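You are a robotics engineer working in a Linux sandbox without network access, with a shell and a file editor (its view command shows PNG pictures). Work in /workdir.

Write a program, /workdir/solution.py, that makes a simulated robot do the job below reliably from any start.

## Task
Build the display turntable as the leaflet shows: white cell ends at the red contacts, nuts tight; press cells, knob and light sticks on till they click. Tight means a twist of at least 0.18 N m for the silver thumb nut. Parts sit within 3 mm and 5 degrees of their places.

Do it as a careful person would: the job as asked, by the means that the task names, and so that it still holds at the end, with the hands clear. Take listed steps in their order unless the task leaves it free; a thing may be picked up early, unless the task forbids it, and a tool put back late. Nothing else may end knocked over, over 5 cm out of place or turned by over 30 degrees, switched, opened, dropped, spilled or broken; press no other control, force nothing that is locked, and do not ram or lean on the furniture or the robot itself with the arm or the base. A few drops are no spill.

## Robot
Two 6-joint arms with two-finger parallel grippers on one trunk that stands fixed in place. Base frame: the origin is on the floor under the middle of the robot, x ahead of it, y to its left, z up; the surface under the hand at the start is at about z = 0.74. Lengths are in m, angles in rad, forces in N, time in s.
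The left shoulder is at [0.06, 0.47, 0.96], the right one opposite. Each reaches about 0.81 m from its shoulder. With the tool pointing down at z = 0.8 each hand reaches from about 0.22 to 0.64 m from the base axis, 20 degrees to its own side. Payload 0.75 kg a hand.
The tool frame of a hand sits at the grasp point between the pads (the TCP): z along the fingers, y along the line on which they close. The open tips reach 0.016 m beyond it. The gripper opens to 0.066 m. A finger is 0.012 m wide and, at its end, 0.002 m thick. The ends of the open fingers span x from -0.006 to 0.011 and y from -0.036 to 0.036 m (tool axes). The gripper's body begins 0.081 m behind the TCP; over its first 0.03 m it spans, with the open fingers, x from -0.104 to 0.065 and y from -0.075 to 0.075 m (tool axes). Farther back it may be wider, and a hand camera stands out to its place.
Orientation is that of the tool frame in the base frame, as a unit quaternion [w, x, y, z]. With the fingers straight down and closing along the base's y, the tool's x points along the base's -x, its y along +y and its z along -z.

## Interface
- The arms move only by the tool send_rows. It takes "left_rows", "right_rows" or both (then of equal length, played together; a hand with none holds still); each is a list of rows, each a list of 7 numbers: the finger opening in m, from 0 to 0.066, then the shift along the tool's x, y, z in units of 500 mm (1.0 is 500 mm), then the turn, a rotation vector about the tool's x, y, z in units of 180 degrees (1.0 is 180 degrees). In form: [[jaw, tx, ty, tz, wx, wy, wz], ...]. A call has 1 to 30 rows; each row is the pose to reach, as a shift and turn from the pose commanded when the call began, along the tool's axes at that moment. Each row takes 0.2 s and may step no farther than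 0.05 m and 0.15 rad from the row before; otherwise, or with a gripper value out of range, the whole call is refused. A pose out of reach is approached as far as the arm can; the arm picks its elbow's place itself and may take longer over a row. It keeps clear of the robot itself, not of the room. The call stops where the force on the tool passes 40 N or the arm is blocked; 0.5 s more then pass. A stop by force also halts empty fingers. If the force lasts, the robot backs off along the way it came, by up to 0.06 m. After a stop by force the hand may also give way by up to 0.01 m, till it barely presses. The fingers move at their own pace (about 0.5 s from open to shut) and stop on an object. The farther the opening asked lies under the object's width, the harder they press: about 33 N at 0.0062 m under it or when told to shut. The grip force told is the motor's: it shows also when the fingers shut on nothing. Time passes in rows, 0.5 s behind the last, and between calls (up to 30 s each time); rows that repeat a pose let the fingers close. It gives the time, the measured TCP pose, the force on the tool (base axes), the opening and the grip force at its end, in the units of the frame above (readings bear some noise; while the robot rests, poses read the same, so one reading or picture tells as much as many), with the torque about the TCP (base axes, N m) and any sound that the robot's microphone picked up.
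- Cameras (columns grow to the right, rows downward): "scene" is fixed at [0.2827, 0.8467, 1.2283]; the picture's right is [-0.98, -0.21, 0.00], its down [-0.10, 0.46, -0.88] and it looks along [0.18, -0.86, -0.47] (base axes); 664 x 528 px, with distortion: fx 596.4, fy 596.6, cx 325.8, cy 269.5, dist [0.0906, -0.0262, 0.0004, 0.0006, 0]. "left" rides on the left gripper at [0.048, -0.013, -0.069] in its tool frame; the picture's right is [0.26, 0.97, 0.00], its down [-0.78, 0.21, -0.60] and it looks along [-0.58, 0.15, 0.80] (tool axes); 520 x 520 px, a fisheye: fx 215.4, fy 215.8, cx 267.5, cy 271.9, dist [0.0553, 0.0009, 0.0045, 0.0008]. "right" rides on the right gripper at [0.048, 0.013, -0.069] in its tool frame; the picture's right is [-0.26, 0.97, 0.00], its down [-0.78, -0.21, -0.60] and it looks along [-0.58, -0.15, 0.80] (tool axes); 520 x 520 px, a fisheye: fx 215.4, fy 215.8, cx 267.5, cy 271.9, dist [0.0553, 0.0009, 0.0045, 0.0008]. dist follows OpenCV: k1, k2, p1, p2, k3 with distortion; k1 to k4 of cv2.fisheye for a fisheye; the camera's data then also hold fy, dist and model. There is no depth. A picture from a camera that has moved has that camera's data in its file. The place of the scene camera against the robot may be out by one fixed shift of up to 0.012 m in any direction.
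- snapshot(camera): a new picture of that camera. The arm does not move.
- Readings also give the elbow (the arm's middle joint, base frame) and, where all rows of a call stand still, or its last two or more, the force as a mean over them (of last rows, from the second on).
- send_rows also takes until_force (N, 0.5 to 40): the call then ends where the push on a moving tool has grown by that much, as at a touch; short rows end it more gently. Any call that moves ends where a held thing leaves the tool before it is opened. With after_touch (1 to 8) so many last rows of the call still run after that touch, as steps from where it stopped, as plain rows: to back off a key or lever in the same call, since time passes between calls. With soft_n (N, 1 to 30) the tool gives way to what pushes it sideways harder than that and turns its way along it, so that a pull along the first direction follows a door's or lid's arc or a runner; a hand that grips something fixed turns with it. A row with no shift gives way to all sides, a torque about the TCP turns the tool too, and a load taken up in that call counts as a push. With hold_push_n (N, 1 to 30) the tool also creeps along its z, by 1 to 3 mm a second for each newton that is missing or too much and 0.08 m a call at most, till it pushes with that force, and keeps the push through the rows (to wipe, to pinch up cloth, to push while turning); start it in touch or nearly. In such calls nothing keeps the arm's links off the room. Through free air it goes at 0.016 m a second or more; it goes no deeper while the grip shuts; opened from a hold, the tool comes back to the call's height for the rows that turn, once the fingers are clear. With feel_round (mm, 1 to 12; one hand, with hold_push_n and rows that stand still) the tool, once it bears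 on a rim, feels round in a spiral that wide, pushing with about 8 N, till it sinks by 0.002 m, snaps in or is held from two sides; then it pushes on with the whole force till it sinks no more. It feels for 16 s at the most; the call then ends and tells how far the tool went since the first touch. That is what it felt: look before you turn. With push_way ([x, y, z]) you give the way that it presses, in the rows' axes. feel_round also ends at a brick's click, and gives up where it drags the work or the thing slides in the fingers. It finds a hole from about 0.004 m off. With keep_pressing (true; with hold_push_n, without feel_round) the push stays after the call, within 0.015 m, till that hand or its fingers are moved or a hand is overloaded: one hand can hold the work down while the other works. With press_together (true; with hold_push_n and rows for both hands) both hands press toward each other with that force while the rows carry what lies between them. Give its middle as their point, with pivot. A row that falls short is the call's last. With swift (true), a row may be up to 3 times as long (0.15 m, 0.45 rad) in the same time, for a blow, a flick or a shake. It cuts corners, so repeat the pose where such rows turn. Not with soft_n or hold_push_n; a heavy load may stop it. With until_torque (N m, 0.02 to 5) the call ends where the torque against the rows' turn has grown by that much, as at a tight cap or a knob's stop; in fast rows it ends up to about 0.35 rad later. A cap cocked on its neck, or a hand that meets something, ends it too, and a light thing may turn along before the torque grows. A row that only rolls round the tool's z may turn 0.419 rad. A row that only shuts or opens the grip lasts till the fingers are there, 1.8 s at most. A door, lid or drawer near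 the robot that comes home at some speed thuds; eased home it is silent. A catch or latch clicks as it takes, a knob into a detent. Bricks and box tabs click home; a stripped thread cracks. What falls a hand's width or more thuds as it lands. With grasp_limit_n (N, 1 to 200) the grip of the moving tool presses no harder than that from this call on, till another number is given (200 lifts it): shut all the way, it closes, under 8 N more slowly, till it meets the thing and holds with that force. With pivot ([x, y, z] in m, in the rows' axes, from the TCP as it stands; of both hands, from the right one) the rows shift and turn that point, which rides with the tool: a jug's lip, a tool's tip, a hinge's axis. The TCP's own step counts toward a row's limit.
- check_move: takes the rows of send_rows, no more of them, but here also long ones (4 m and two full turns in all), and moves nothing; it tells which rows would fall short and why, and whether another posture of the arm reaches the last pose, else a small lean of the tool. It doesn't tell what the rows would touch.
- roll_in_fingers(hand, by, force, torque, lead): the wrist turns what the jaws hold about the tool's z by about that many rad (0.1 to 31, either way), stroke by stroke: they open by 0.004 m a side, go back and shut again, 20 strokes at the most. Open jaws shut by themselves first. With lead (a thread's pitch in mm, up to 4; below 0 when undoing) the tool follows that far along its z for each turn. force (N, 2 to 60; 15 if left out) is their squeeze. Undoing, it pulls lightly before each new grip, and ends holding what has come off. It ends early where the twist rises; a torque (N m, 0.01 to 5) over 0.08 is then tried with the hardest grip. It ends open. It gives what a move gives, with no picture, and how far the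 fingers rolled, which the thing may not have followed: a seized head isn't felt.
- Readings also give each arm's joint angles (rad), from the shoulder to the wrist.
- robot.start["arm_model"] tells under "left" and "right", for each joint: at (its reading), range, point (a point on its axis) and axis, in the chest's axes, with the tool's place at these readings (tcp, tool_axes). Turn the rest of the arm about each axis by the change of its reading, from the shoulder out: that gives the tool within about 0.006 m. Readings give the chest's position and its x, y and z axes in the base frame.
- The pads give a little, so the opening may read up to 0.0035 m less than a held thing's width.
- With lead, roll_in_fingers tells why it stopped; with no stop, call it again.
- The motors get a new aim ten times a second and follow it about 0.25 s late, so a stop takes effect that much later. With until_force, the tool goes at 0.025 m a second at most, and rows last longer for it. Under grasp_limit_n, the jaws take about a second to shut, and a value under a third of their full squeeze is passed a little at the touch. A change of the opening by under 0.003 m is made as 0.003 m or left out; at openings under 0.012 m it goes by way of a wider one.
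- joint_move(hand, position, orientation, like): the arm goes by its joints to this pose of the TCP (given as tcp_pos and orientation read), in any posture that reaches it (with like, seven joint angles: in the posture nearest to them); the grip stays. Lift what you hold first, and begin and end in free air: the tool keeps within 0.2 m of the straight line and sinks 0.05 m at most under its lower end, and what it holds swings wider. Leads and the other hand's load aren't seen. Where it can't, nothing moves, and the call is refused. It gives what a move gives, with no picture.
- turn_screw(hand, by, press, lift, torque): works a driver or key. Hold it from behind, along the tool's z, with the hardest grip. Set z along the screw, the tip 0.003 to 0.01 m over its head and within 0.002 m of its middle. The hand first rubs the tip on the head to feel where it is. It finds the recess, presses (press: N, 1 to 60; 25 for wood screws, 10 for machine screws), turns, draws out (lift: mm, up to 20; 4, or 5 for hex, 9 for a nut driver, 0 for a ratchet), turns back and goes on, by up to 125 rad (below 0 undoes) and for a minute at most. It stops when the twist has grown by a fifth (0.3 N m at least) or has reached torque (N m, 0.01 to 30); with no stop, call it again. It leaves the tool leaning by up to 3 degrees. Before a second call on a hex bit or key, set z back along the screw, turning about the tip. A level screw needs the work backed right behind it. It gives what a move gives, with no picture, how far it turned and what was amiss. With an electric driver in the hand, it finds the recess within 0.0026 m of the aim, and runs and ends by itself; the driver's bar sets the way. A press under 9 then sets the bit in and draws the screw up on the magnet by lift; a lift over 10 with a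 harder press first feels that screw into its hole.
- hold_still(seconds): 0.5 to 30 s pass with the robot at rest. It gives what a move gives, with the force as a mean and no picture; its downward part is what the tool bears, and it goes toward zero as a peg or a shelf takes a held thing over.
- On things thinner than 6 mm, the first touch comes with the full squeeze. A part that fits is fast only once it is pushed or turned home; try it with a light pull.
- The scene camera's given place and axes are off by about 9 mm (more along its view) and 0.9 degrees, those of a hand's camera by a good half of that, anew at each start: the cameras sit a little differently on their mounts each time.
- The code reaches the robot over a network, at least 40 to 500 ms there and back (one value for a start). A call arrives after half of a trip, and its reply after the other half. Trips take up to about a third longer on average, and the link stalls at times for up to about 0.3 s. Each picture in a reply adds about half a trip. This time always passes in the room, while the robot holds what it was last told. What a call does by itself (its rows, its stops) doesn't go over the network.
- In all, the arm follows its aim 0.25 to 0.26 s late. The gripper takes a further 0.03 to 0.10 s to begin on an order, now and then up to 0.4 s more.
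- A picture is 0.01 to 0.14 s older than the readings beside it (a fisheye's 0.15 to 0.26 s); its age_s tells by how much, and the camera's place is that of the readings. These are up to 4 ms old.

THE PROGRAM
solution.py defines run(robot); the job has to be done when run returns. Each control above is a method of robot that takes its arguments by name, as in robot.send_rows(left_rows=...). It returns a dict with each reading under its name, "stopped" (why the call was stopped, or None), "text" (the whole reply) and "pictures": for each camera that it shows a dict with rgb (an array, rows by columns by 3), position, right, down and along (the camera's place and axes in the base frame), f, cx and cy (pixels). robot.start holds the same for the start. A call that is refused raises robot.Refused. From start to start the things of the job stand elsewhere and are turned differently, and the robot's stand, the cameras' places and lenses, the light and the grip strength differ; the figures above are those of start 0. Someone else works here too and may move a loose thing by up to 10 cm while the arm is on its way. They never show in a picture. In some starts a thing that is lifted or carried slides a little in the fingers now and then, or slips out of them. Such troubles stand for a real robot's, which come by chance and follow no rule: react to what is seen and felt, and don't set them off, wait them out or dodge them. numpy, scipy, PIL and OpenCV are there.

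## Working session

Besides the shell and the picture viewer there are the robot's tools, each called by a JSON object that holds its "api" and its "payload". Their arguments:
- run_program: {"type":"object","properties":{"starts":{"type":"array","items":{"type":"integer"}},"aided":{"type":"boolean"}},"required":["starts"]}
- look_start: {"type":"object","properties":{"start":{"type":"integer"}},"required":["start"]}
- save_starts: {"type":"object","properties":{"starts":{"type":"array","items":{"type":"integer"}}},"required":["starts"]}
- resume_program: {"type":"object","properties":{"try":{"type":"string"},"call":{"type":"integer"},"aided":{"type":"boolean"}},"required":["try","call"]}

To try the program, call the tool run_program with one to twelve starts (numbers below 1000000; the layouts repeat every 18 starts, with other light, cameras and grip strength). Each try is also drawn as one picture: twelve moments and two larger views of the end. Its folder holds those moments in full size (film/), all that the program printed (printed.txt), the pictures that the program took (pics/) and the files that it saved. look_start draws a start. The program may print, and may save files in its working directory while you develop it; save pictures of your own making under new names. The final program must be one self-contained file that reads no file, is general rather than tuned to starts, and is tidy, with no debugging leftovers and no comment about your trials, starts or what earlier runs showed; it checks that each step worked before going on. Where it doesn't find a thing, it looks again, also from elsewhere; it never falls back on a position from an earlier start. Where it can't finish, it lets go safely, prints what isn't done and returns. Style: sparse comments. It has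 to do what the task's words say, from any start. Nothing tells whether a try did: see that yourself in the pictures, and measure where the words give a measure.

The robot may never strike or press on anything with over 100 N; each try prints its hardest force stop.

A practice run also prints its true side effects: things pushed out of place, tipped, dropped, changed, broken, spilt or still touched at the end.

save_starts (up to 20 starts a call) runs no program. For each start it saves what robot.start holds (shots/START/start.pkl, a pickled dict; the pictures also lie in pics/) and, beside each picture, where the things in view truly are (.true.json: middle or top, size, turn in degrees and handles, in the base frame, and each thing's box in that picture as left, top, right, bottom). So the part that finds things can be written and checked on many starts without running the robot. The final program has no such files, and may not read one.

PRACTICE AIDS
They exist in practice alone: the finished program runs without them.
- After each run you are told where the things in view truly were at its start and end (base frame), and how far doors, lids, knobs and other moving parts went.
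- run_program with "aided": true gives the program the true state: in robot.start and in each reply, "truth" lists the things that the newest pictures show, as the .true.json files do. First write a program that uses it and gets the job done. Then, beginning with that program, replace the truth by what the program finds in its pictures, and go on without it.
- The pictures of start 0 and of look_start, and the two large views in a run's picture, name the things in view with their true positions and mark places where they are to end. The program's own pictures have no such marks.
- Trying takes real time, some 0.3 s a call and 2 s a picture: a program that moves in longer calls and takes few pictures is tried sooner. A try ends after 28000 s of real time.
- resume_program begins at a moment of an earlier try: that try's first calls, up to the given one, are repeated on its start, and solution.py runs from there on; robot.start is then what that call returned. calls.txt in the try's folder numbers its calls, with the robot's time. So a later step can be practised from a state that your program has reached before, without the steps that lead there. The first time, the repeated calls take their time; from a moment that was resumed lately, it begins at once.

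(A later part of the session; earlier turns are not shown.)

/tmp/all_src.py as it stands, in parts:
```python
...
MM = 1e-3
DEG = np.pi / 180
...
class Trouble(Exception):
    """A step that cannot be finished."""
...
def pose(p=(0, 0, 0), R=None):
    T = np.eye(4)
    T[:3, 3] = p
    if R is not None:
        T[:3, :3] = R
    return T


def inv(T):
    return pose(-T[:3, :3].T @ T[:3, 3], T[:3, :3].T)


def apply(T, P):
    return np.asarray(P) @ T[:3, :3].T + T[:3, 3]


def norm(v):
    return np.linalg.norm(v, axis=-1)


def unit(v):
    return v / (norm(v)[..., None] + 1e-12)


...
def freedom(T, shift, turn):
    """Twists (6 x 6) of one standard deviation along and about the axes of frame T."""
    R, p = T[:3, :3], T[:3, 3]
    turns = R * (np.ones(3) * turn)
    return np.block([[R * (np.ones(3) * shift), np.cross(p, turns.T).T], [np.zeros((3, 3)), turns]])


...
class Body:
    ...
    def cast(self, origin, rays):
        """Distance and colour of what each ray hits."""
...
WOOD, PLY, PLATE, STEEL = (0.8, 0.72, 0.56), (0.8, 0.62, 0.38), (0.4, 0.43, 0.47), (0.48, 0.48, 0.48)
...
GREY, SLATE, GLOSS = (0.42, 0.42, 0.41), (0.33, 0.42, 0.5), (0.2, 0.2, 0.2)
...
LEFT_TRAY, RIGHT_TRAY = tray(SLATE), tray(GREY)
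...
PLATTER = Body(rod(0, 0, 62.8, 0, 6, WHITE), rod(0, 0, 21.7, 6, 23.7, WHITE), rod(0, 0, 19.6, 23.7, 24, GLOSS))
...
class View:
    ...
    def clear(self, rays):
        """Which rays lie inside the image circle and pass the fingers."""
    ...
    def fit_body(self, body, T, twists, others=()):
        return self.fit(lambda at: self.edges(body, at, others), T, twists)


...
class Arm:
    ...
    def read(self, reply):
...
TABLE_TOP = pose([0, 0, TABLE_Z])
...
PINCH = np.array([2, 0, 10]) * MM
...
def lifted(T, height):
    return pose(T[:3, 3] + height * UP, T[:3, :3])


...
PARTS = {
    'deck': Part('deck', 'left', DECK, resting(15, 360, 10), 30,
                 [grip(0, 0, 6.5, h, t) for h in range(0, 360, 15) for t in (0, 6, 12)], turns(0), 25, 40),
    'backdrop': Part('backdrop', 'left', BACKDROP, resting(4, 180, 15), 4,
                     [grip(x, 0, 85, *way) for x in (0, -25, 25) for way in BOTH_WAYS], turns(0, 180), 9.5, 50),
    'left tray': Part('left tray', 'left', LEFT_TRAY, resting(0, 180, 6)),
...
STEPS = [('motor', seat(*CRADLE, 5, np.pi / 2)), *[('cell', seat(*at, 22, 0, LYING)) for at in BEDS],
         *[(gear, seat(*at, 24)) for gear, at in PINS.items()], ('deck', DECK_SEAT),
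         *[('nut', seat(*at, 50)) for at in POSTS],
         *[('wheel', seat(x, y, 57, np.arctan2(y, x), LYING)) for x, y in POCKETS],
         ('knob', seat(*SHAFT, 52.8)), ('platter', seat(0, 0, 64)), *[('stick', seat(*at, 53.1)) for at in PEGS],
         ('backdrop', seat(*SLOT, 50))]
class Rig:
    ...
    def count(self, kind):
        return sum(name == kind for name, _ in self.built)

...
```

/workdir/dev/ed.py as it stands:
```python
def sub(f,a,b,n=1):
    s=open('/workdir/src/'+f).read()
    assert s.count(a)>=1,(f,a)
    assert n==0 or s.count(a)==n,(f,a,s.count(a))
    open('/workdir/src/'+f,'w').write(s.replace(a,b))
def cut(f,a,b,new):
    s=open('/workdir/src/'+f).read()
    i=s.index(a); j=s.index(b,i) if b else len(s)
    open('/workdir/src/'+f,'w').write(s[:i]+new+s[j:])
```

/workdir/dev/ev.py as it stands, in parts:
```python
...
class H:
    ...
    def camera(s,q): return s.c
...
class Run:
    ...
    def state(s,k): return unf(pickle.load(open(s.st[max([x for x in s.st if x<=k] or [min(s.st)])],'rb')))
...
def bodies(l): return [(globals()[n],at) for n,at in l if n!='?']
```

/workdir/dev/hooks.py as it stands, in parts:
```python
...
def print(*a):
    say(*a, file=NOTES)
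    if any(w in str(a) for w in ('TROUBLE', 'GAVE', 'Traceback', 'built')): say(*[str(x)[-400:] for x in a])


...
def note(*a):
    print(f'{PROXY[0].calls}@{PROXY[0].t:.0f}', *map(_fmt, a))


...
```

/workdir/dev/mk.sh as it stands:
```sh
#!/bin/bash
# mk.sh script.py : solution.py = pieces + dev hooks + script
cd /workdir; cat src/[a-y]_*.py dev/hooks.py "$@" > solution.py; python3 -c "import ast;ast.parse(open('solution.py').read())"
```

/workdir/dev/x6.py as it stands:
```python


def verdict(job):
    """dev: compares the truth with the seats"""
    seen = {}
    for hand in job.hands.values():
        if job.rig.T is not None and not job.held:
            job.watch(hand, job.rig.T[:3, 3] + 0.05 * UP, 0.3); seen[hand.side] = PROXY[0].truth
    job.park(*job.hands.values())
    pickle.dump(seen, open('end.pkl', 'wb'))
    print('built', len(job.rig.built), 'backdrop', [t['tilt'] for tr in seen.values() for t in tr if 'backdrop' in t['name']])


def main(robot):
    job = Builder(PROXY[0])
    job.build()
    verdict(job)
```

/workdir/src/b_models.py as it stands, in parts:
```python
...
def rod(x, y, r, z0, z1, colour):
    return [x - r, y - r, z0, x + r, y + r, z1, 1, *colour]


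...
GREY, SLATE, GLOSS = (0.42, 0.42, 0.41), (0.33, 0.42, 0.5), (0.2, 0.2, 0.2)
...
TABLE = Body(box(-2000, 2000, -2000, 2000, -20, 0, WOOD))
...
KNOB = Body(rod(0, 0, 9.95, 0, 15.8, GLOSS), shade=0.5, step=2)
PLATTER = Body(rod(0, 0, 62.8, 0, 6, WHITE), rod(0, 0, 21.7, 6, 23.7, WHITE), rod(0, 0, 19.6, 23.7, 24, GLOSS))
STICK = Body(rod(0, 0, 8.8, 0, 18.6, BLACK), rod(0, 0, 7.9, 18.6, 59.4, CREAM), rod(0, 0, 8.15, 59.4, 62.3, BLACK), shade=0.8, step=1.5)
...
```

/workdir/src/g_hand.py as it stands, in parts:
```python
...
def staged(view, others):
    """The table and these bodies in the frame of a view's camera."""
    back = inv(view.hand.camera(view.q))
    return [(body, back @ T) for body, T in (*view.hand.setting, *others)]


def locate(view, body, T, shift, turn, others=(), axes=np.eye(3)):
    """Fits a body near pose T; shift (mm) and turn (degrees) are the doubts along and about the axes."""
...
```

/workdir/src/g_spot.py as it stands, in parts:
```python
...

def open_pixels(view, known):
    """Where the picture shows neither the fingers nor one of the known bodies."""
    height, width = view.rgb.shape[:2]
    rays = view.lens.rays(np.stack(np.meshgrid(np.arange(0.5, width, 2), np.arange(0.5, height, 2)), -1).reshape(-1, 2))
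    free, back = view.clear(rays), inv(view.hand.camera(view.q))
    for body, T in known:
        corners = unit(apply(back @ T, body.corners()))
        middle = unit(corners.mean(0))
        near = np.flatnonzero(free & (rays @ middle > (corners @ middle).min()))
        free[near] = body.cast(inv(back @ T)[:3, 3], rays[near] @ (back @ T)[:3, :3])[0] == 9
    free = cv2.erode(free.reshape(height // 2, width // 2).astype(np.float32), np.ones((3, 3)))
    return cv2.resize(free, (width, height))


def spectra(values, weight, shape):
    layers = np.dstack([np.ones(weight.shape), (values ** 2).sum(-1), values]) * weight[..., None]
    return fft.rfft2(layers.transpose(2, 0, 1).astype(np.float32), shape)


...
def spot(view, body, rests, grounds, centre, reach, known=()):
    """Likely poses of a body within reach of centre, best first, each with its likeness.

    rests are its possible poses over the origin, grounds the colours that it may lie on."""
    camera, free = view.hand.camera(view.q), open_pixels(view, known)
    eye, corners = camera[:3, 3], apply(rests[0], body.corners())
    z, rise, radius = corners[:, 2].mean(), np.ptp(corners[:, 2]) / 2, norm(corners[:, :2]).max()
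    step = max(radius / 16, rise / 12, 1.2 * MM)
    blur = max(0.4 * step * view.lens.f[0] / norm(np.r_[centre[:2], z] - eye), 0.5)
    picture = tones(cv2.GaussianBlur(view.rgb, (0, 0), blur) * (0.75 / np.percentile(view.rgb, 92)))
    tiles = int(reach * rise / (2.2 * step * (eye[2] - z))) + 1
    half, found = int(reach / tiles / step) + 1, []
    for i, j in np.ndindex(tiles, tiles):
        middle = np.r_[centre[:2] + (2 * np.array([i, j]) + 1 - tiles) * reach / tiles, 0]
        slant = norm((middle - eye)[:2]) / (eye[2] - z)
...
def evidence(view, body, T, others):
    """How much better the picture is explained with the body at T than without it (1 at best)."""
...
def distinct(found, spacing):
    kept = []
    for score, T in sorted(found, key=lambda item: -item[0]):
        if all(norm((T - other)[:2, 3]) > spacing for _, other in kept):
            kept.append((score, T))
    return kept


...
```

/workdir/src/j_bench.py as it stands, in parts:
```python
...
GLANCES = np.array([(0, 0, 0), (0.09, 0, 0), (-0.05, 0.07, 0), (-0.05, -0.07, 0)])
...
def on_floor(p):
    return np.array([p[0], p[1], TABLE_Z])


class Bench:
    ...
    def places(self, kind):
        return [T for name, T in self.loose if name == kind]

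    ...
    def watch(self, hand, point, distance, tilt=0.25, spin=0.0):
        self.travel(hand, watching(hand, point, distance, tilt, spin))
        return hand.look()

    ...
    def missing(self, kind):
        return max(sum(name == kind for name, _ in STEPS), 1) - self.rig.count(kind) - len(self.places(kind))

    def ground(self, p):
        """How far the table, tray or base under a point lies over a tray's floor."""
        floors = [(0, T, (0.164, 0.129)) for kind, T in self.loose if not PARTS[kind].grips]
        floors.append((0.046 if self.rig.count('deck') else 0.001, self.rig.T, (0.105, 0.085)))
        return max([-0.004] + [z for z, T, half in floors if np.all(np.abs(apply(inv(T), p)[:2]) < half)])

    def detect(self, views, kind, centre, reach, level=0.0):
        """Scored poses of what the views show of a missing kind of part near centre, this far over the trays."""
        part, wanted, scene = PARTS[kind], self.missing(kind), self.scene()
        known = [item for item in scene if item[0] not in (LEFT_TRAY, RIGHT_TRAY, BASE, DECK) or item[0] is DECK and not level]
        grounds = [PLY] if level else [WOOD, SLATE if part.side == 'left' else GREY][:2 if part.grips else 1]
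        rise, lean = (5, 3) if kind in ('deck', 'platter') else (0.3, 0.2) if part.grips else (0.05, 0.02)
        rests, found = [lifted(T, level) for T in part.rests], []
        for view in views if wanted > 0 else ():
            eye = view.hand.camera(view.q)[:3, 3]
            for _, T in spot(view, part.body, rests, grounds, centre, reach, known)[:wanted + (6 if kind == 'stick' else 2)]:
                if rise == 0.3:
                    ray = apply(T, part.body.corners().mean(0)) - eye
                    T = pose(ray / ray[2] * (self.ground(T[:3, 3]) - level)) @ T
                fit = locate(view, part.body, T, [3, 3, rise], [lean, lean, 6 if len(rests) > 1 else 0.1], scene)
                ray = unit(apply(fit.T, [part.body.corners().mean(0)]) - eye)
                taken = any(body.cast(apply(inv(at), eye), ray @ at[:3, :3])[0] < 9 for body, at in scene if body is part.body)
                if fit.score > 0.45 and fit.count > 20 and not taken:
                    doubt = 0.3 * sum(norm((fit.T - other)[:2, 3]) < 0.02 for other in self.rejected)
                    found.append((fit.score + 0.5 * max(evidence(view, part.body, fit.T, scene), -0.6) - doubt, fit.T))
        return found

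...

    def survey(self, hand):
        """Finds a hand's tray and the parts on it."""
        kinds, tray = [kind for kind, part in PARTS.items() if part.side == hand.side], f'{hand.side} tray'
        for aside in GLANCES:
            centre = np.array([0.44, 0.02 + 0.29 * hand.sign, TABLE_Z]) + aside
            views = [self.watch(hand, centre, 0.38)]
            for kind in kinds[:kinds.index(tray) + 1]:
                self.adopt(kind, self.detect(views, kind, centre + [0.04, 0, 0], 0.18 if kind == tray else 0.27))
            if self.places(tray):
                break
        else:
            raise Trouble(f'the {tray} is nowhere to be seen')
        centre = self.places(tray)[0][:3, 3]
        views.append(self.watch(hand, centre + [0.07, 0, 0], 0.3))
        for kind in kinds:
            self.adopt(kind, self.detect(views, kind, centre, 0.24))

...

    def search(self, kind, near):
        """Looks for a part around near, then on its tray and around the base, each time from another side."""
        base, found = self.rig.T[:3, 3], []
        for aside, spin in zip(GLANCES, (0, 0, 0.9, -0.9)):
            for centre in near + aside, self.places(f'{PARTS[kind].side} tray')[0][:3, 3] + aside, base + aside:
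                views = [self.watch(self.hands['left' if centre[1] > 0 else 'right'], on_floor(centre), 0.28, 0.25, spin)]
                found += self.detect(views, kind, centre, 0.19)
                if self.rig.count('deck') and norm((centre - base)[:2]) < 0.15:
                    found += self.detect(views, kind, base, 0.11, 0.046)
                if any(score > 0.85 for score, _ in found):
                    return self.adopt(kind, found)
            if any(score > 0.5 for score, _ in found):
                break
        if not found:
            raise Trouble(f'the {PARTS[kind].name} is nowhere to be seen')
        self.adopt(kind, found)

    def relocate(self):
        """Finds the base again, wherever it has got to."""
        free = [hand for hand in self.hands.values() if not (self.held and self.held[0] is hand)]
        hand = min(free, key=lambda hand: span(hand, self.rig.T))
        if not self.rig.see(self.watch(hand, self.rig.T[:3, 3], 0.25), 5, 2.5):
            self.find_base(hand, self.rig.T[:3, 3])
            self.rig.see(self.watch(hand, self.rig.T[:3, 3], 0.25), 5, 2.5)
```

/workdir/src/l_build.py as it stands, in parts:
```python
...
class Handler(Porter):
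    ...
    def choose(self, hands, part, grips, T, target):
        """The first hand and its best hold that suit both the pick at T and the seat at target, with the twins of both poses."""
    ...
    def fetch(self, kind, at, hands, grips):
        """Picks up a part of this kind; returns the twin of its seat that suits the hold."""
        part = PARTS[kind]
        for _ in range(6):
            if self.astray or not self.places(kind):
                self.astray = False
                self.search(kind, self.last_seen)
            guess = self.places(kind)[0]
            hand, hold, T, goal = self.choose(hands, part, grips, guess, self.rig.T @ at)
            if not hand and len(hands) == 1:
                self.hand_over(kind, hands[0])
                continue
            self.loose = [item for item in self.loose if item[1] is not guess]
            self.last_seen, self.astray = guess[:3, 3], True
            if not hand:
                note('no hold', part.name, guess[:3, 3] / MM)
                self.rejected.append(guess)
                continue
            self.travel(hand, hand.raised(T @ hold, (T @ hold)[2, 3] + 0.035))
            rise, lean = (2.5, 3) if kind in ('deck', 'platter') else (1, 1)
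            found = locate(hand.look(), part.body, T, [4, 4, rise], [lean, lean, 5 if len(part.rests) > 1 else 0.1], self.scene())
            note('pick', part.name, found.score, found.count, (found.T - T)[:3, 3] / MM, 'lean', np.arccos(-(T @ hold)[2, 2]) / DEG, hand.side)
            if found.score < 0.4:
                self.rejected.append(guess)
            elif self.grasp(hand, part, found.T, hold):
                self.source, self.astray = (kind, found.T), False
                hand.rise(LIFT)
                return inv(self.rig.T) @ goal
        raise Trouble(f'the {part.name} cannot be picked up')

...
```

```bash
cd /workdir/dev && cat > a_tmp.py <<'EOF'
from ed import *
sub('l_build.py', '''            guess = self.places(kind)[0]
            hand, hold, T, goal = self.choose(hands, part, grips, guess, self.rig.T @ at)
''', '''            for guess in self.places(kind):
                hand, hold, T, goal = self.choose(hands, part, grips, guess, self.rig.T @ at)
                if hand:
                    break
''')
cut('g_spot.py', "def open_pixels(", "def spectra(", '''def open_pixels(view, known, floor=0.0):
    """Where the picture shows neither the fingers nor what the known bodies have above this floor."""
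    (height, width), camera = view.rgb.shape[:2], view.hand.camera(view.q)
    rays = view.lens.rays(np.stack(np.meshgrid(np.arange(0.5, width, 2), np.arange(0.5, height, 2)), -1).reshape(-1, 2))
    free, rays = view.clear(rays), rays @ camera[:3, :3].T
    for body, T in known:
        corners = unit(apply(T, body.corners()) - camera[:3, 3])
        middle = unit(corners.mean(0))
        near = np.flatnonzero(free & (rays @ middle > (corners @ middle).min()))
        depth = body.cast(apply(inv(T), camera[:3, 3]), rays[near] @ T[:3, :3])[0]
        free[near] = (depth == 9) | (camera[2, 3] + depth * rays[near, 2] < floor)
    free = cv2.erode(free.reshape(height // 2, width // 2).astype(np.float32), np.ones((3, 3)))
    return cv2.resize(free, (width, height))


''')
sub('g_spot.py', '''    camera, free = view.hand.camera(view.q), open_pixels(view, known)
    eye, corners = camera[:3, 3], apply(rests[0], body.corners())
''', '''    camera, corners = view.hand.camera(view.q), apply(rests[0], body.corners())
    eye, free = camera[:3, 3], open_pixels(view, known, corners[:, 2].min() + 2.5 * MM)
''')
cut('j_bench.py', "    def detect(self", "    def survey(", '''    def weigh(self, view, body, T, shift, turn):
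        """The merit and pose of a body fitted near T, in a list that is empty where the fit is not credible."""
        scene, eye = self.scene(), view.hand.camera(view.q)[:3, 3]
        fit = locate(view, body, T, shift, turn, scene)
        ray = unit(apply(fit.T, [body.corners().mean(0)]) - eye)
        taken = any(body.cast(apply(inv(at), eye), ray @ at[:3, :3])[0] < 9 for other, at in scene if other is body)
        if taken or fit.score < 0.45 or fit.count < 21:
            return []
        doubt = 0.3 * sum(norm((fit.T - other)[:2, 3]) < 0.02 for other in self.rejected)
        return [(fit.score + 0.5 * max(evidence(view, body, fit.T, scene), -0.6) - doubt, fit.T)]

    def detect(self, views, kind, centre, reach, level=0.0):
        """Weighed poses of what the views show of a missing kind of part near centre, this far over the trays."""
        part, wanted = PARTS[kind], self.missing(kind)
        known = [item for item in self.scene() if item[0] not in (LEFT_TRAY, RIGHT_TRAY)]
        grounds = [PLY] if level else [WOOD, SLATE if part.side == 'left' else GREY][:2 if part.grips else 1]
        rise, lean = (5, 3) if kind in ('deck', 'platter') else (0.3, 0.2) if part.grips else (0.05, 0.02)
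        rests, found = [lifted(T, level) for T in part.rests], []
        for view in views if wanted > 0 else ():
            for _, T in spot(view, part.body, rests, grounds, centre, reach, known)[:wanted + (6 if kind == 'stick' else 2)]:
                if rise == 0.3 and self.gap:
                    ray = apply(T, part.body.corners().mean(0)) - view.hand.camera(view.q)[:3, 3]
                    T = pose(ray / ray[2] * (self.ground(T[:3, 3]) - level)) @ T
                found += self.weigh(view, part.body, T, [3, 3, rise], [lean, lean, 6 if len(rests) > 1 else 0.1])
        return found

    def adopt(self, kind, found):
        if found: note('found', kind, *[f'{s:.2f}@{T[0, 3] / MM:.0f},{T[1, 3] / MM:.0f},{T[2, 3] / MM:.0f}' for s, T in distinct(found, 0.02)[:self.missing(kind) + 1]])
        self.loose[:0] = [(kind, T) for _, T in distinct(found, 0.02)[:self.missing(kind)]]

''')
cut('j_bench.py', "    def search(self, kind", "    def relocate(", '''    def search(self, kind, near):
        """Looks for a part around near, then on its tray and around the base, each time from another side."""
        part, base, found = PARTS[kind], self.rig.T[:3, 3], []
        seats = [lifted(self.rig.T @ at, part.entry / 2) for name, at in STEPS[len(self.rig.built):] if name == kind]
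        for aside, spin in zip(GLANCES, (0, 0, 0.9, -0.9)):
            for centre in near + aside, self.places(f'{part.side} tray')[0][:3, 3] + aside, base + aside:
                view = self.watch(self.hands['left' if centre[1] > 0 else 'right'], on_floor(centre), 0.28, 0.25, spin)
                found += self.detect([view], kind, centre, 0.19)
                if norm((centre - base)[:2]) < 0.15:
                    found += self.detect([view], kind, base, 0.11, 0.046) if self.rig.count('deck') else []
                    found += [item for T in seats for item in self.weigh(view, part.body, T, [2, 2, part.entry / 2 / MM], 1.5)]
                if any(score > 0.85 for score, _ in found):
                    return self.adopt(kind, found)
            if any(score > 0.5 for score, _ in found):
                break
        if not found:
            raise Trouble(f'the {part.name} is nowhere to be seen')
        self.adopt(kind, found)

''')
EOF
python3 a_tmp.py; cat > a_tmp.py <<'EOF'
from ev import *
import time
# platter in-hand: shade
for run in ['043_start4','043_start13','042_start3','042_start4']:
    R=Run(run)
    for l in R.LOG:
        if l['name']=='PLATTER' and 'shift' not in l:
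            k=l['call']; view,rig=R.view(k); v=R.V[k]
            out=[]
            for sh in (0.55,0.8,1):
                PLATTER.shade=sh
                doubt=freedom(inv(v['mount'])@pose(PINCH),np.array((2,0.4,1.2))*MM,np.array((1,3,1))*DEG)
                f=view.fit_body(PLATTER,l['seen'],doubt,staged(view,bodies(l['others'])))
                out.append(f"{f.score:.2f}/{f.count} {(f.T-l['seen'])[:3,3]/MM}")
            print(run,k,f"{l['score']:.2f}",*out)
EOF
python3 a_tmp.py
```

```text
043_start4 792 0.42 0.44/101 [ 0.06 -0.01  0.04] 0.41/101 [-0.03  0.   -0.5 ] 0.52/83 [ 0.06 -0.01  0.05]
043_start4 792 0.42 0.44/101 [ 0.03 -0.01 -0.06] 0.41/101 [-0.06  0.01 -0.6 ] 0.53/83 [ 0.04 -0.01 -0.05]
043_start13 820 0.62 0.61/103 [0.01 0.   0.  ] 0.67/102 [0.01 0.   0.02] 0.75/76 [-0.01 -0.02 -0.  ]
042_start3 831 0.52 0.54/106 [ 0.04 -0.02  0.04] 0.55/107 [ 0.03 -0.01  0.02] 0.68/82 [ 0.04 -0.02  0.04]
042_start4 759 0.43 0.47/100 [ 0.14  0.   -0.01] 0.45/100 [ 0.09 -0.    0.02] 0.57/83 [0.15 0.01 0.01]
042_start4 759 0.44 0.48/99 [ 0.15  0.   -0.04] 0.46/100 [ 0.06  0.   -0.03] 0.55/82 [ 0.16  0.02 -0.02]
```

```bash
cd /workdir/dev && python3 - <<'EOF'
from ed import *
sub('b_models.py',"rod(0, 0, 19.6, 23.7, 24, GLOSS))","rod(0, 0, 19.6, 23.7, 24, GLOSS), shade=1)")
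EOF
cat > a_tmp.py <<'EOF'
from ev import *
import time
def bench(R,k):
    st=R.state(k); b=object.__new__(Builder); view,b.rig=R.view(k)
    b.loose=list(st['loose']); b.gap=st['gap']; b.rejected=[]; b.held=None
    return b,view
for run in ['043_start4','043_start13','043_start9','043_start1','043_start5','043_start6']:
    R=Run(run)
    ks=[l['call'] for l in R.LOG if l['name']=='PLATTER' and 'shift' in l][:1]
    for k in ks:
        b,view=bench(R,k); keep=b.places('platter')[0]; b.loose=[i for i in b.loose if i[0]=='deck']; b.gap=None; view.hand.setting=[(TABLE,TABLE_TOP)]
        f=distinct(b.detect([view],'platter',keep[:3,3]+[0.05,0.05,0],0.27),0.02)
        print(run,k,[(round(s,2),(T-keep)[:3,3]/MM) for s,T in f])
R=Run('043_start1')
print(open(R.dir+'/notes.txt').read().split('\n')[186:196])
for k in sorted(R.V):
    if 860<k<900:
        b,view=bench(R,k); 
        b.rig.built=b.rig.built[:12]
        b.loose=[i for i in b.loose if i[0]!='wheel']
        f=b.detect([view],'wheel',b.rig.T[:3,3],0.11,0.046)
        print(k,len(b.rig.built),[(round(s,2),(inv(b.rig.T)@T)[:3,3]/MM) for s,T in distinct(f,0.02)])
EOF
python3 a_tmp.py
```

```text
043_start4 52 [(np.float64(1.01), array([-0.16,  0.06,  0.25]))]
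043_start13 52 [(np.float64(1.1), array([ 0.31, -0.14, -1.08]))]
043_start9 52 [(np.float64(1.08), array([0.66, 0.06, 1.07]))]
043_start1 52 [(np.float64(1.08), array([-3.11, -0.33,  2.05]))]
043_start5 52 [(np.float64(0.97), array([ 0.06, -0.11,  2.24]))]
043_start6 53 [(np.float64(1.06), array([-2.82, -0.6 ,  1.78]))]
['752@1253   check 0.812 43 [-0.7 -0.6 1.1] [-0.4 -0.3 0.0]', '== 752 t=1253 done 10', '756@1264 pick wheel 0.976 41 [-2.3 -2.3 -0.6] lean 2 left', '758@1268   gripped [1.0 0.4 2.2] 14.9', '   #760 send_rows: stopped in row 21 (left hand): the held thing left the tool; the commanded pose is now the measured one', '760@1275 TROUBLE stopped in row 21 (left hand): the held thing left the tool; the commanded pose is now the measured one', '771@1293 pick wheel 0.977 43 [-2.4 -2.3 -0.4] lean 2 left', '774@1298   gripped [-1.2 0.5 -1.2] 14.9', '778@1306   in hand 0.565 23 [0.4 -0.2 0.3] [0.2 0.0 -0.1]', '778@1306   base 0.682 422 [-0.4 -0.3 0.6]']
874 12 [(np.float64(0.79), array([28.12, 16.42, 55.94]))]
877 12 []
883 12 []
892 12 [(np.float64(1.02), array([-0.16, 44.96, 56.21])), (np.float64(0.96), array([28.85, 15.59, 56.13]))]
895 12 []
```

```bash
cd /workdir && dev/mk.sh dev/x6.py && rm -rf dev/src_044 && cp -r src dev/src_044 && python3 -m pyflakes solution.py 2>/dev/null | head
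```

```text
(no output)
```

{"api": "run_program", "payload": {"starts": [0,2,7,8,10,11], "aided": true}}

```text
start 0: the program ran to its end; ended at 1764 s after 1110 calls; force stops 0; side effects: none; picture: runs/044_start0/film.png
truly, at the start (base frame, m): turntable base middle [0.47, 0.033, 0.77], turned -87.0 degrees; gear motor middle [0.435, -0.25, 0.757], turned 0.0 degrees; green gear middle [0.51, -0.172, 0.754], turned -90.0 degrees; blue gear middle [0.435, -0.172, 0.754], turned -90.0 degrees; orange gear middle [0.593, -0.172, 0.768], turned -90.0 degrees; plywood deck middle [0.516, 0.316, 0.763], turned -92.0 degrees; red wheel middle [0.354, 0.411, 0.751], turned -92.0 degrees; red wheel middle [0.352, 0.351, 0.751], turned -92.0 degrees; red wheel middle [0.35, 0.291, 0.751], turned -92.0 degrees; red wheel middle [0.348, 0.231, 0.751], turned -92.0 degrees; round platter middle [0.562, -0.329, 0.767], turned 91.0 degrees; green backdrop middle [0.634, 0.313, 0.794], turned -92.0 degrees; round cell middle [0.354, -0.205, 0.757], turned -90.0 degrees; round cell middle [0.354, -0.305, 0.757], turned -90.0 degrees; silver thumb nut middle [0.398, 0.41, 0.752], turned -92.0 degrees; silver thumb nut middle [0.397, 0.35, 0.752], turned -92.0 degrees
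truly, at the end (base frame, m): turntable base middle [0.363, 0.061, 0.77], turned -92.0 degrees; gear motor middle [0.357, -0.006, 0.759], turned -2.0 degrees; plywood deck middle [0.363, 0.062, 0.794], turned -92.0 degrees; round platter middle [0.362, 0.062, 0.817], turned 133.0 degrees; green backdrop middle [0.436, 0.06, 0.841], turned -92.0 degrees; round cell middle [0.344, 0.13, 0.763], turned -93.0 degrees; round cell middle [0.387, 0.129, 0.763], turned -92.0 degrees; silver thumb nut middle [0.434, 0.149, 0.799], turned -139.0 degrees; silver thumb nut middle [0.298, 0.154, 0.799], turned -149.0 degrees; silver thumb nut middle [0.292, -0.026, 0.799], turned -154.0 degrees; silver thumb nut middle [0.428, -0.031, 0.799], turned -179.0 degrees; speed knob middle [0.291, 0.024, 0.803], turned -33.0 degrees; light stick middle [0.359, -0.027, 0.825], turned -107.0 degrees; light stick middle [0.366, 0.15, 0.825], turned -151.0 degrees; deck tray middle [0.485, 0.318, 0.753], turned -92.0 degrees; gear tray middle [0.475, -0.255, 0.747], turned -90.0 degrees
1080@1713 TROUBLE the backdrop is not home yet
The turntable is built.
built 20 backdrop [0, 0]

start 2: the program ran to its end; ended at 1499 s after 966 calls; force stops 0; side effects: none; picture: runs/044_start2/film.png
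truly, at the start (base frame, m): turntable base middle [0.426, 0.034, 0.77], turned 14.0 degrees; gear motor middle [0.397, -0.247, 0.757], turned -2.0 degrees; green gear middle [0.474, -0.172, 0.754], turned -92.0 degrees; blue gear middle [0.399, -0.17, 0.754], turned -92.0 degrees; orange gear middle [0.557, -0.175, 0.768], turned -92.0 degrees; plywood deck middle [0.457, 0.315, 0.763], turned -92.0 degrees; red wheel middle [0.295, 0.41, 0.751], turned -92.0 degrees; red wheel middle [0.293, 0.35, 0.751], turned -92.0 degrees; red wheel middle [0.291, 0.29, 0.751], turned -92.0 degrees; red wheel middle [0.289, 0.23, 0.751], turned -92.0 degrees; round platter middle [0.591, -0.35, 0.765], turned 13.0 degrees; green backdrop middle [0.575, 0.312, 0.794], turned -92.0 degrees; round cell middle [0.317, -0.2, 0.757], turned -92.0 degrees; round cell middle [0.314, -0.3, 0.757], turned -92.0 degrees; silver thumb nut middle [0.34, 0.409, 0.752], turned -92.0 degrees; silver thumb nut middle [0.338, 0.349, 0.752], turned -92.0 degrees
truly, at the end (base frame, m): turntable base middle [0.356, 0.054, 0.77], turned -93.0 degrees; gear motor middle [0.349, -0.013, 0.759], turned -3.0 degrees; plywood deck middle [0.356, 0.055, 0.794], turned -93.0 degrees; round platter middle [0.357, 0.055, 0.817], turned 71.0 degrees; green backdrop middle [0.432, 0.051, 0.841], turned -93.0 degrees; silver thumb nut middle [0.428, 0.141, 0.799], turned -140.0 degrees; silver thumb nut middle [0.284, -0.032, 0.799], turned -151.0 degrees; silver thumb nut middle [0.292, 0.147, 0.799], turned -150.0 degrees; silver thumb nut middle [0.42, -0.039, 0.799], turned -126.0 degrees; speed knob middle [0.284, 0.018, 0.803], turned -38.0 degrees; light stick middle [0.361, 0.142, 0.825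], turned 177.0 degrees; light stick middle [0.352, -0.033, 0.825], turned -108.0 degrees; deck tray middle [0.425, 0.319, 0.753], turned -91.0 degrees; gear tray middle [0.437, -0.254, 0.747], turned -92.0 degrees
936@1450 TROUBLE the backdrop is not home yet
The turntable is built.
built 20 backdrop [2, 2]

start 7: the program ran to its end; ended at 1702 s after 951 calls; force stops 0; side effects: none; picture: runs/044_start7/film.png
truly, at the start (base frame, m): turntable base middle [0.409, 0.067, 0.77], turned 27.0 degrees; gear motor middle [0.399, -0.189, 0.757], turned 62.0 degrees; green gear middle [0.46, -0.122, 0.754], turned -90.0 degrees; blue gear middle [0.385, -0.122, 0.754], turned -90.0 degrees; orange gear middle [0.543, -0.122, 0.768], turned -90.0 degrees; plywood deck middle [0.464, 0.362, 0.763], turned -90.0 degrees; red wheel middle [0.298, 0.45, 0.751], turned -90.0 degrees; red wheel middle [0.299, 0.39, 0.751], turned -90.0 degrees; red wheel middle [0.299, 0.331, 0.751], turned -90.0 degrees; red wheel middle [0.3, 0.271, 0.751], turned -90.0 degrees; round platter middle [0.521, -0.24, 0.767], turned -80.0 degrees; green backdrop middle [0.582, 0.362, 0.794], turned -90.0 degrees; round cell middle [0.304, -0.155, 0.757], turned -90.0 degrees; round cell middle [0.304, -0.255, 0.757], turned -90.0 degrees; silver thumb nut middle [0.343, 0.451, 0.752], turned -90.0 degrees; silver thumb nut middle [0.344, 0.391, 0.752], turned -90.0 degrees
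truly, at the end (base frame, m): turntable base middle [0.355, 0.047, 0.77], turned -95.0 degrees; gear motor middle [0.346, -0.019, 0.759], turned -5.0 degrees; plywood deck middle [0.355, 0.047, 0.794], turned -95.0 degrees; round platter middle [0.355, 0.048, 0.817], turned -54.0 degrees; green backdrop middle [0.429, 0.041, 0.841], turned -95.0 degrees; round cell middle [0.339, 0.117, 0.763], turned -95.0 degrees; silver thumb nut middle [0.295, 0.143, 0.799], turned 179.0 degrees; silver thumb nut middle [0.28, -0.037, 0.799], turned -157.0 degrees; silver thumb nut middle [0.431, 0.131, 0.799], turned -149.0 degrees; silver thumb nut middle [0.416, -0.048, 0.799], turned -178.0 degrees; speed knob middle [0.282, 0.014, 0.803], turned -49.0 degrees; light stick middle [0.364, 0.135, 0.825], turned 175.0 degrees; light stick middle [0.347, -0.04, 0.825], turned -111.0 degrees; deck tray middle [0.439, 0.365, 0.753], turned -90.0 degrees; gear tray middle [0.425, -0.205, 0.747], turned -90.0 degrees
899@1614 TROUBLE the backdrop is not home yet
920@1644 TROUBLE the backdrop is not home yet
The turntable is built.
built 20 backdrop [0, 0]

start 8: the program ran to its end; ended at 1227 s after 672 calls; force stops 0; side effects: none; picture: runs/044_start8/film.png
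truly, at the start (base frame, m): turntable base middle [0.474, -0.008, 0.77], turned -168.0 degrees; gear motor middle [0.435, -0.3, 0.757], turned 0.0 degrees; green gear middle [0.51, -0.222, 0.754], turned -90.0 degrees; blue gear middle [0.435, -0.222, 0.754], turned -90.0 degrees; orange gear middle [0.593, -0.222, 0.768], turned -90.0 degrees; plywood deck middle [0.502, 0.267, 0.763], turned -87.0 degrees; red wheel middle [0.333, 0.349, 0.751], turned -87.0 degrees; red wheel middle [0.335, 0.289, 0.751], turned -87.0 degrees; red wheel middle [0.338, 0.229, 0.751], turned -87.0 degrees; red wheel middle [0.341, 0.169, 0.751], turned -87.0 degrees; round platter middle [0.597, -0.356, 0.767], turned 126.0 degrees; green backdrop middle [0.62, 0.273, 0.794], turned -87.0 degrees; round cell middle [0.354, -0.255, 0.757], turned -90.0 degrees; round cell middle [0.354, -0.355, 0.757], turned -90.0 degrees; silver thumb nut middle [0.378, 0.351, 0.752], turned -87.0 degrees; silver thumb nut middle [0.38, 0.291, 0.752], turned -87.0 degrees
truly, at the end (base frame, m): turntable base middle [0.384, -0.076, 0.77], turned -180.0 degrees; gear motor middle [0.316, -0.071, 0.759], turned -90.0 degrees; green gear middle [0.51, -0.222, 0.754], turned -90.0 degrees; blue gear middle [0.435, -0.222, 0.754], turned -90.0 degrees; orange gear middle [0.593, -0.222, 0.768], turned -90.0 degrees; plywood deck middle [0.502, 0.267, 0.763], turned -87.0 degrees; red wheel middle [0.333, 0.349, 0.751], turned -87.0 degrees; red wheel middle [0.335, 0.289, 0.751], turned -87.0 degrees; red wheel middle [0.338, 0.229, 0.751], turned -87.0 degrees; red wheel middle [0.341, 0.169, 0.751], turned -87.0 degrees; round platter middle [0.597, -0.356, 0.767], turned 126.0 degrees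; green backdrop middle [0.62, 0.273, 0.794], turned -87.0 degrees; round cell middle [0.457, -0.067, 0.774], turned -102.0 degrees; round cell middle [0.452, -0.097, 0.763], turned -179.0 degrees; silver thumb nut middle [0.378, 0.351, 0.752], turned -87.0 degrees; silver thumb nut middle [0.38, 0.291, 0.752], turned -87.0 degrees
150@274 TROUBLE stopped in row 19 (right hand): the held thing left the tool; the commanded pose is now the measured one
234@426 TROUBLE the cell is nowhere to be seen
278@504 TROUBLE the cell is nowhere to be seen
322@582 TROUBLE the cell is nowhere to be seen
366@658 TROUBLE the cell is nowhere to be seen
490@889 TROUBLE the cell is nowhere to be seen
614@1119 TROUBLE the cell is nowhere to be seen
658@1197 TROUBLE the cell is nowhere to be seen
GAVE UP: the cell is nowhere to be seen. Not fitted: cell, orange gear, blue gear, green gear, deck, thumb nut, thumb nut, thumb nut, thumb nut, wheel, wheel, wheel, wheel, knob, platter, light stick, light stick, backdrop.
built 2 backdrop [0, 0]

start 10: the program ran to its end; ended at 1751 s after 1102 calls; force stops 0; side effects: none; picture: runs/044_start10/film.png
truly, at the start (base frame, m): turntable base middle [0.504, 0.066, 0.77], turned 78.0 degrees; gear motor middle [0.489, -0.198, 0.757], turned 1.0 degrees; green gear middle [0.563, -0.119, 0.754], turned -89.0 degrees; blue gear middle [0.488, -0.121, 0.754], turned -89.0 degrees; orange gear middle [0.646, -0.118, 0.768], turned -89.0 degrees; plywood deck middle [0.546, 0.369, 0.763], turned -83.0 degrees; red wheel middle [0.371, 0.437, 0.751], turned -83.0 degrees; red wheel middle [0.378, 0.378, 0.751], turned -83.0 degrees; red wheel middle [0.386, 0.318, 0.751], turned -83.0 degrees; red wheel middle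 [0.393, 0.259, 0.751], turned -83.0 degrees; round platter middle [0.623, -0.277, 0.767], turned -7.0 degrees; green backdrop middle [0.663, 0.384, 0.794], turned -83.0 degrees; round cell middle [0.408, -0.155, 0.757], turned -89.0 degrees; round cell middle [0.409, -0.255, 0.757], turned -89.0 degrees; silver thumb nut middle [0.415, 0.443, 0.752], turned -83.0 degrees; silver thumb nut middle [0.423, 0.383, 0.752], turned -83.0 degrees
truly, at the end (base frame, m): turntable base middle [0.389, 0.051, 0.77], turned -92.0 degrees; gear motor middle [0.383, -0.016, 0.759], turned -2.0 degrees; plywood deck middle [0.389, 0.051, 0.794], turned -92.0 degrees; round platter middle [0.389, 0.051, 0.817], turned 36.0 degrees; green backdrop middle [0.461, 0.048, 0.841], turned -92.0 degrees; silver thumb nut middle [0.461, 0.138, 0.799], turned -146.0 degrees; silver thumb nut middle [0.325, 0.143, 0.799], turned -144.0 degrees; silver thumb nut middle [0.318, -0.036, 0.799], turned -155.0 degrees; silver thumb nut middle [0.454, -0.041, 0.799], turned -145.0 degrees; speed knob middle [0.318, 0.014, 0.803], turned -141.0 degrees; light stick middle [0.393, 0.138, 0.825], turned -153.0 degrees; light stick middle [0.387, -0.039, 0.825], turned -166.0 degrees; deck tray middle [0.518, 0.366, 0.753], turned -83.0 degrees; gear tray middle [0.529, -0.203, 0.747], turned -89.0 degrees
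1039@1651 TROUBLE the left hand cannot reach [0.66 0.41 0.87]
The turntable is built.
built 20 backdrop [2, 2]

start 11: the program ran to its end; ended at 1408 s after 926 calls; force stops 0; side effects: none; picture: runs/044_start11/film.png
truly, at the start (base frame, m): turntable base middle [0.406, -0.069, 0.77], turned 144.0 degrees; gear motor middle [0.39, -0.346, 0.757], turned -1.0 degrees; green gear middle [0.466, -0.269, 0.754], turned -91.0 degrees; blue gear middle [0.391, -0.268, 0.754], turned -91.0 degrees; orange gear middle [0.549, -0.27, 0.768], turned -91.0 degrees; plywood deck middle [0.455, 0.215, 0.763], turned -90.0 degrees; red wheel middle [0.29, 0.305, 0.751], turned -90.0 degrees; red wheel middle [0.29, 0.245, 0.751], turned -90.0 degrees; red wheel middle [0.29, 0.185, 0.751], turned -90.0 degrees; red wheel middle [0.29, 0.125, 0.751], turned -90.0 degrees; round platter middle [0.567, -0.488, 0.764], turned -9.0 degrees; green backdrop middle [0.573, 0.215, 0.794], turned -90.0 degrees; round cell middle [0.31, -0.3, 0.757], turned -91.0 degrees; round cell middle [0.308, -0.4, 0.757], turned -91.0 degrees; silver thumb nut middle [0.335, 0.305, 0.752], turned -90.0 degrees; silver thumb nut middle [0.335, 0.245, 0.752], turned -90.0 degrees
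truly, at the end (base frame, m): turntable base middle [0.346, -0.042, 0.77], turned 88.0 degrees; plywood deck middle [0.347, -0.041, 0.794], turned 88.0 degrees; round platter middle [0.348, -0.041, 0.817], turned 63.0 degrees; green backdrop middle [0.274, -0.038, 0.841], turned -92.0 degrees; round cell middle [0.322, -0.109, 0.763], turned 88.0 degrees; silver thumb nut middle [0.411, -0.135, 0.799], turned -160.0 degrees; silver thumb nut middle [0.275, -0.129, 0.799], turned -76.0 degrees; silver thumb nut middle [0.282, 0.051, 0.799], turned -133.0 degrees; silver thumb nut middle [0.418, 0.045, 0.799], turned -118.0 degrees; speed knob middle [0.419, -0.004, 0.803], turned -33.0 degrees; light stick middle [0.344, -0.129, 0.825], turned -137.0 degrees; light stick middle [0.352, 0.047, 0.825], turned -92.0 degrees; gear tray middle [0.43, -0.351, 0.747], turned -91.0 degrees; deck tray middle [0.417, 0.221, 0.753], turned -90.0 degrees
894@1350 TROUBLE the backdrop is not home yet
The turntable is built.
built 20 backdrop [0, 0]
```

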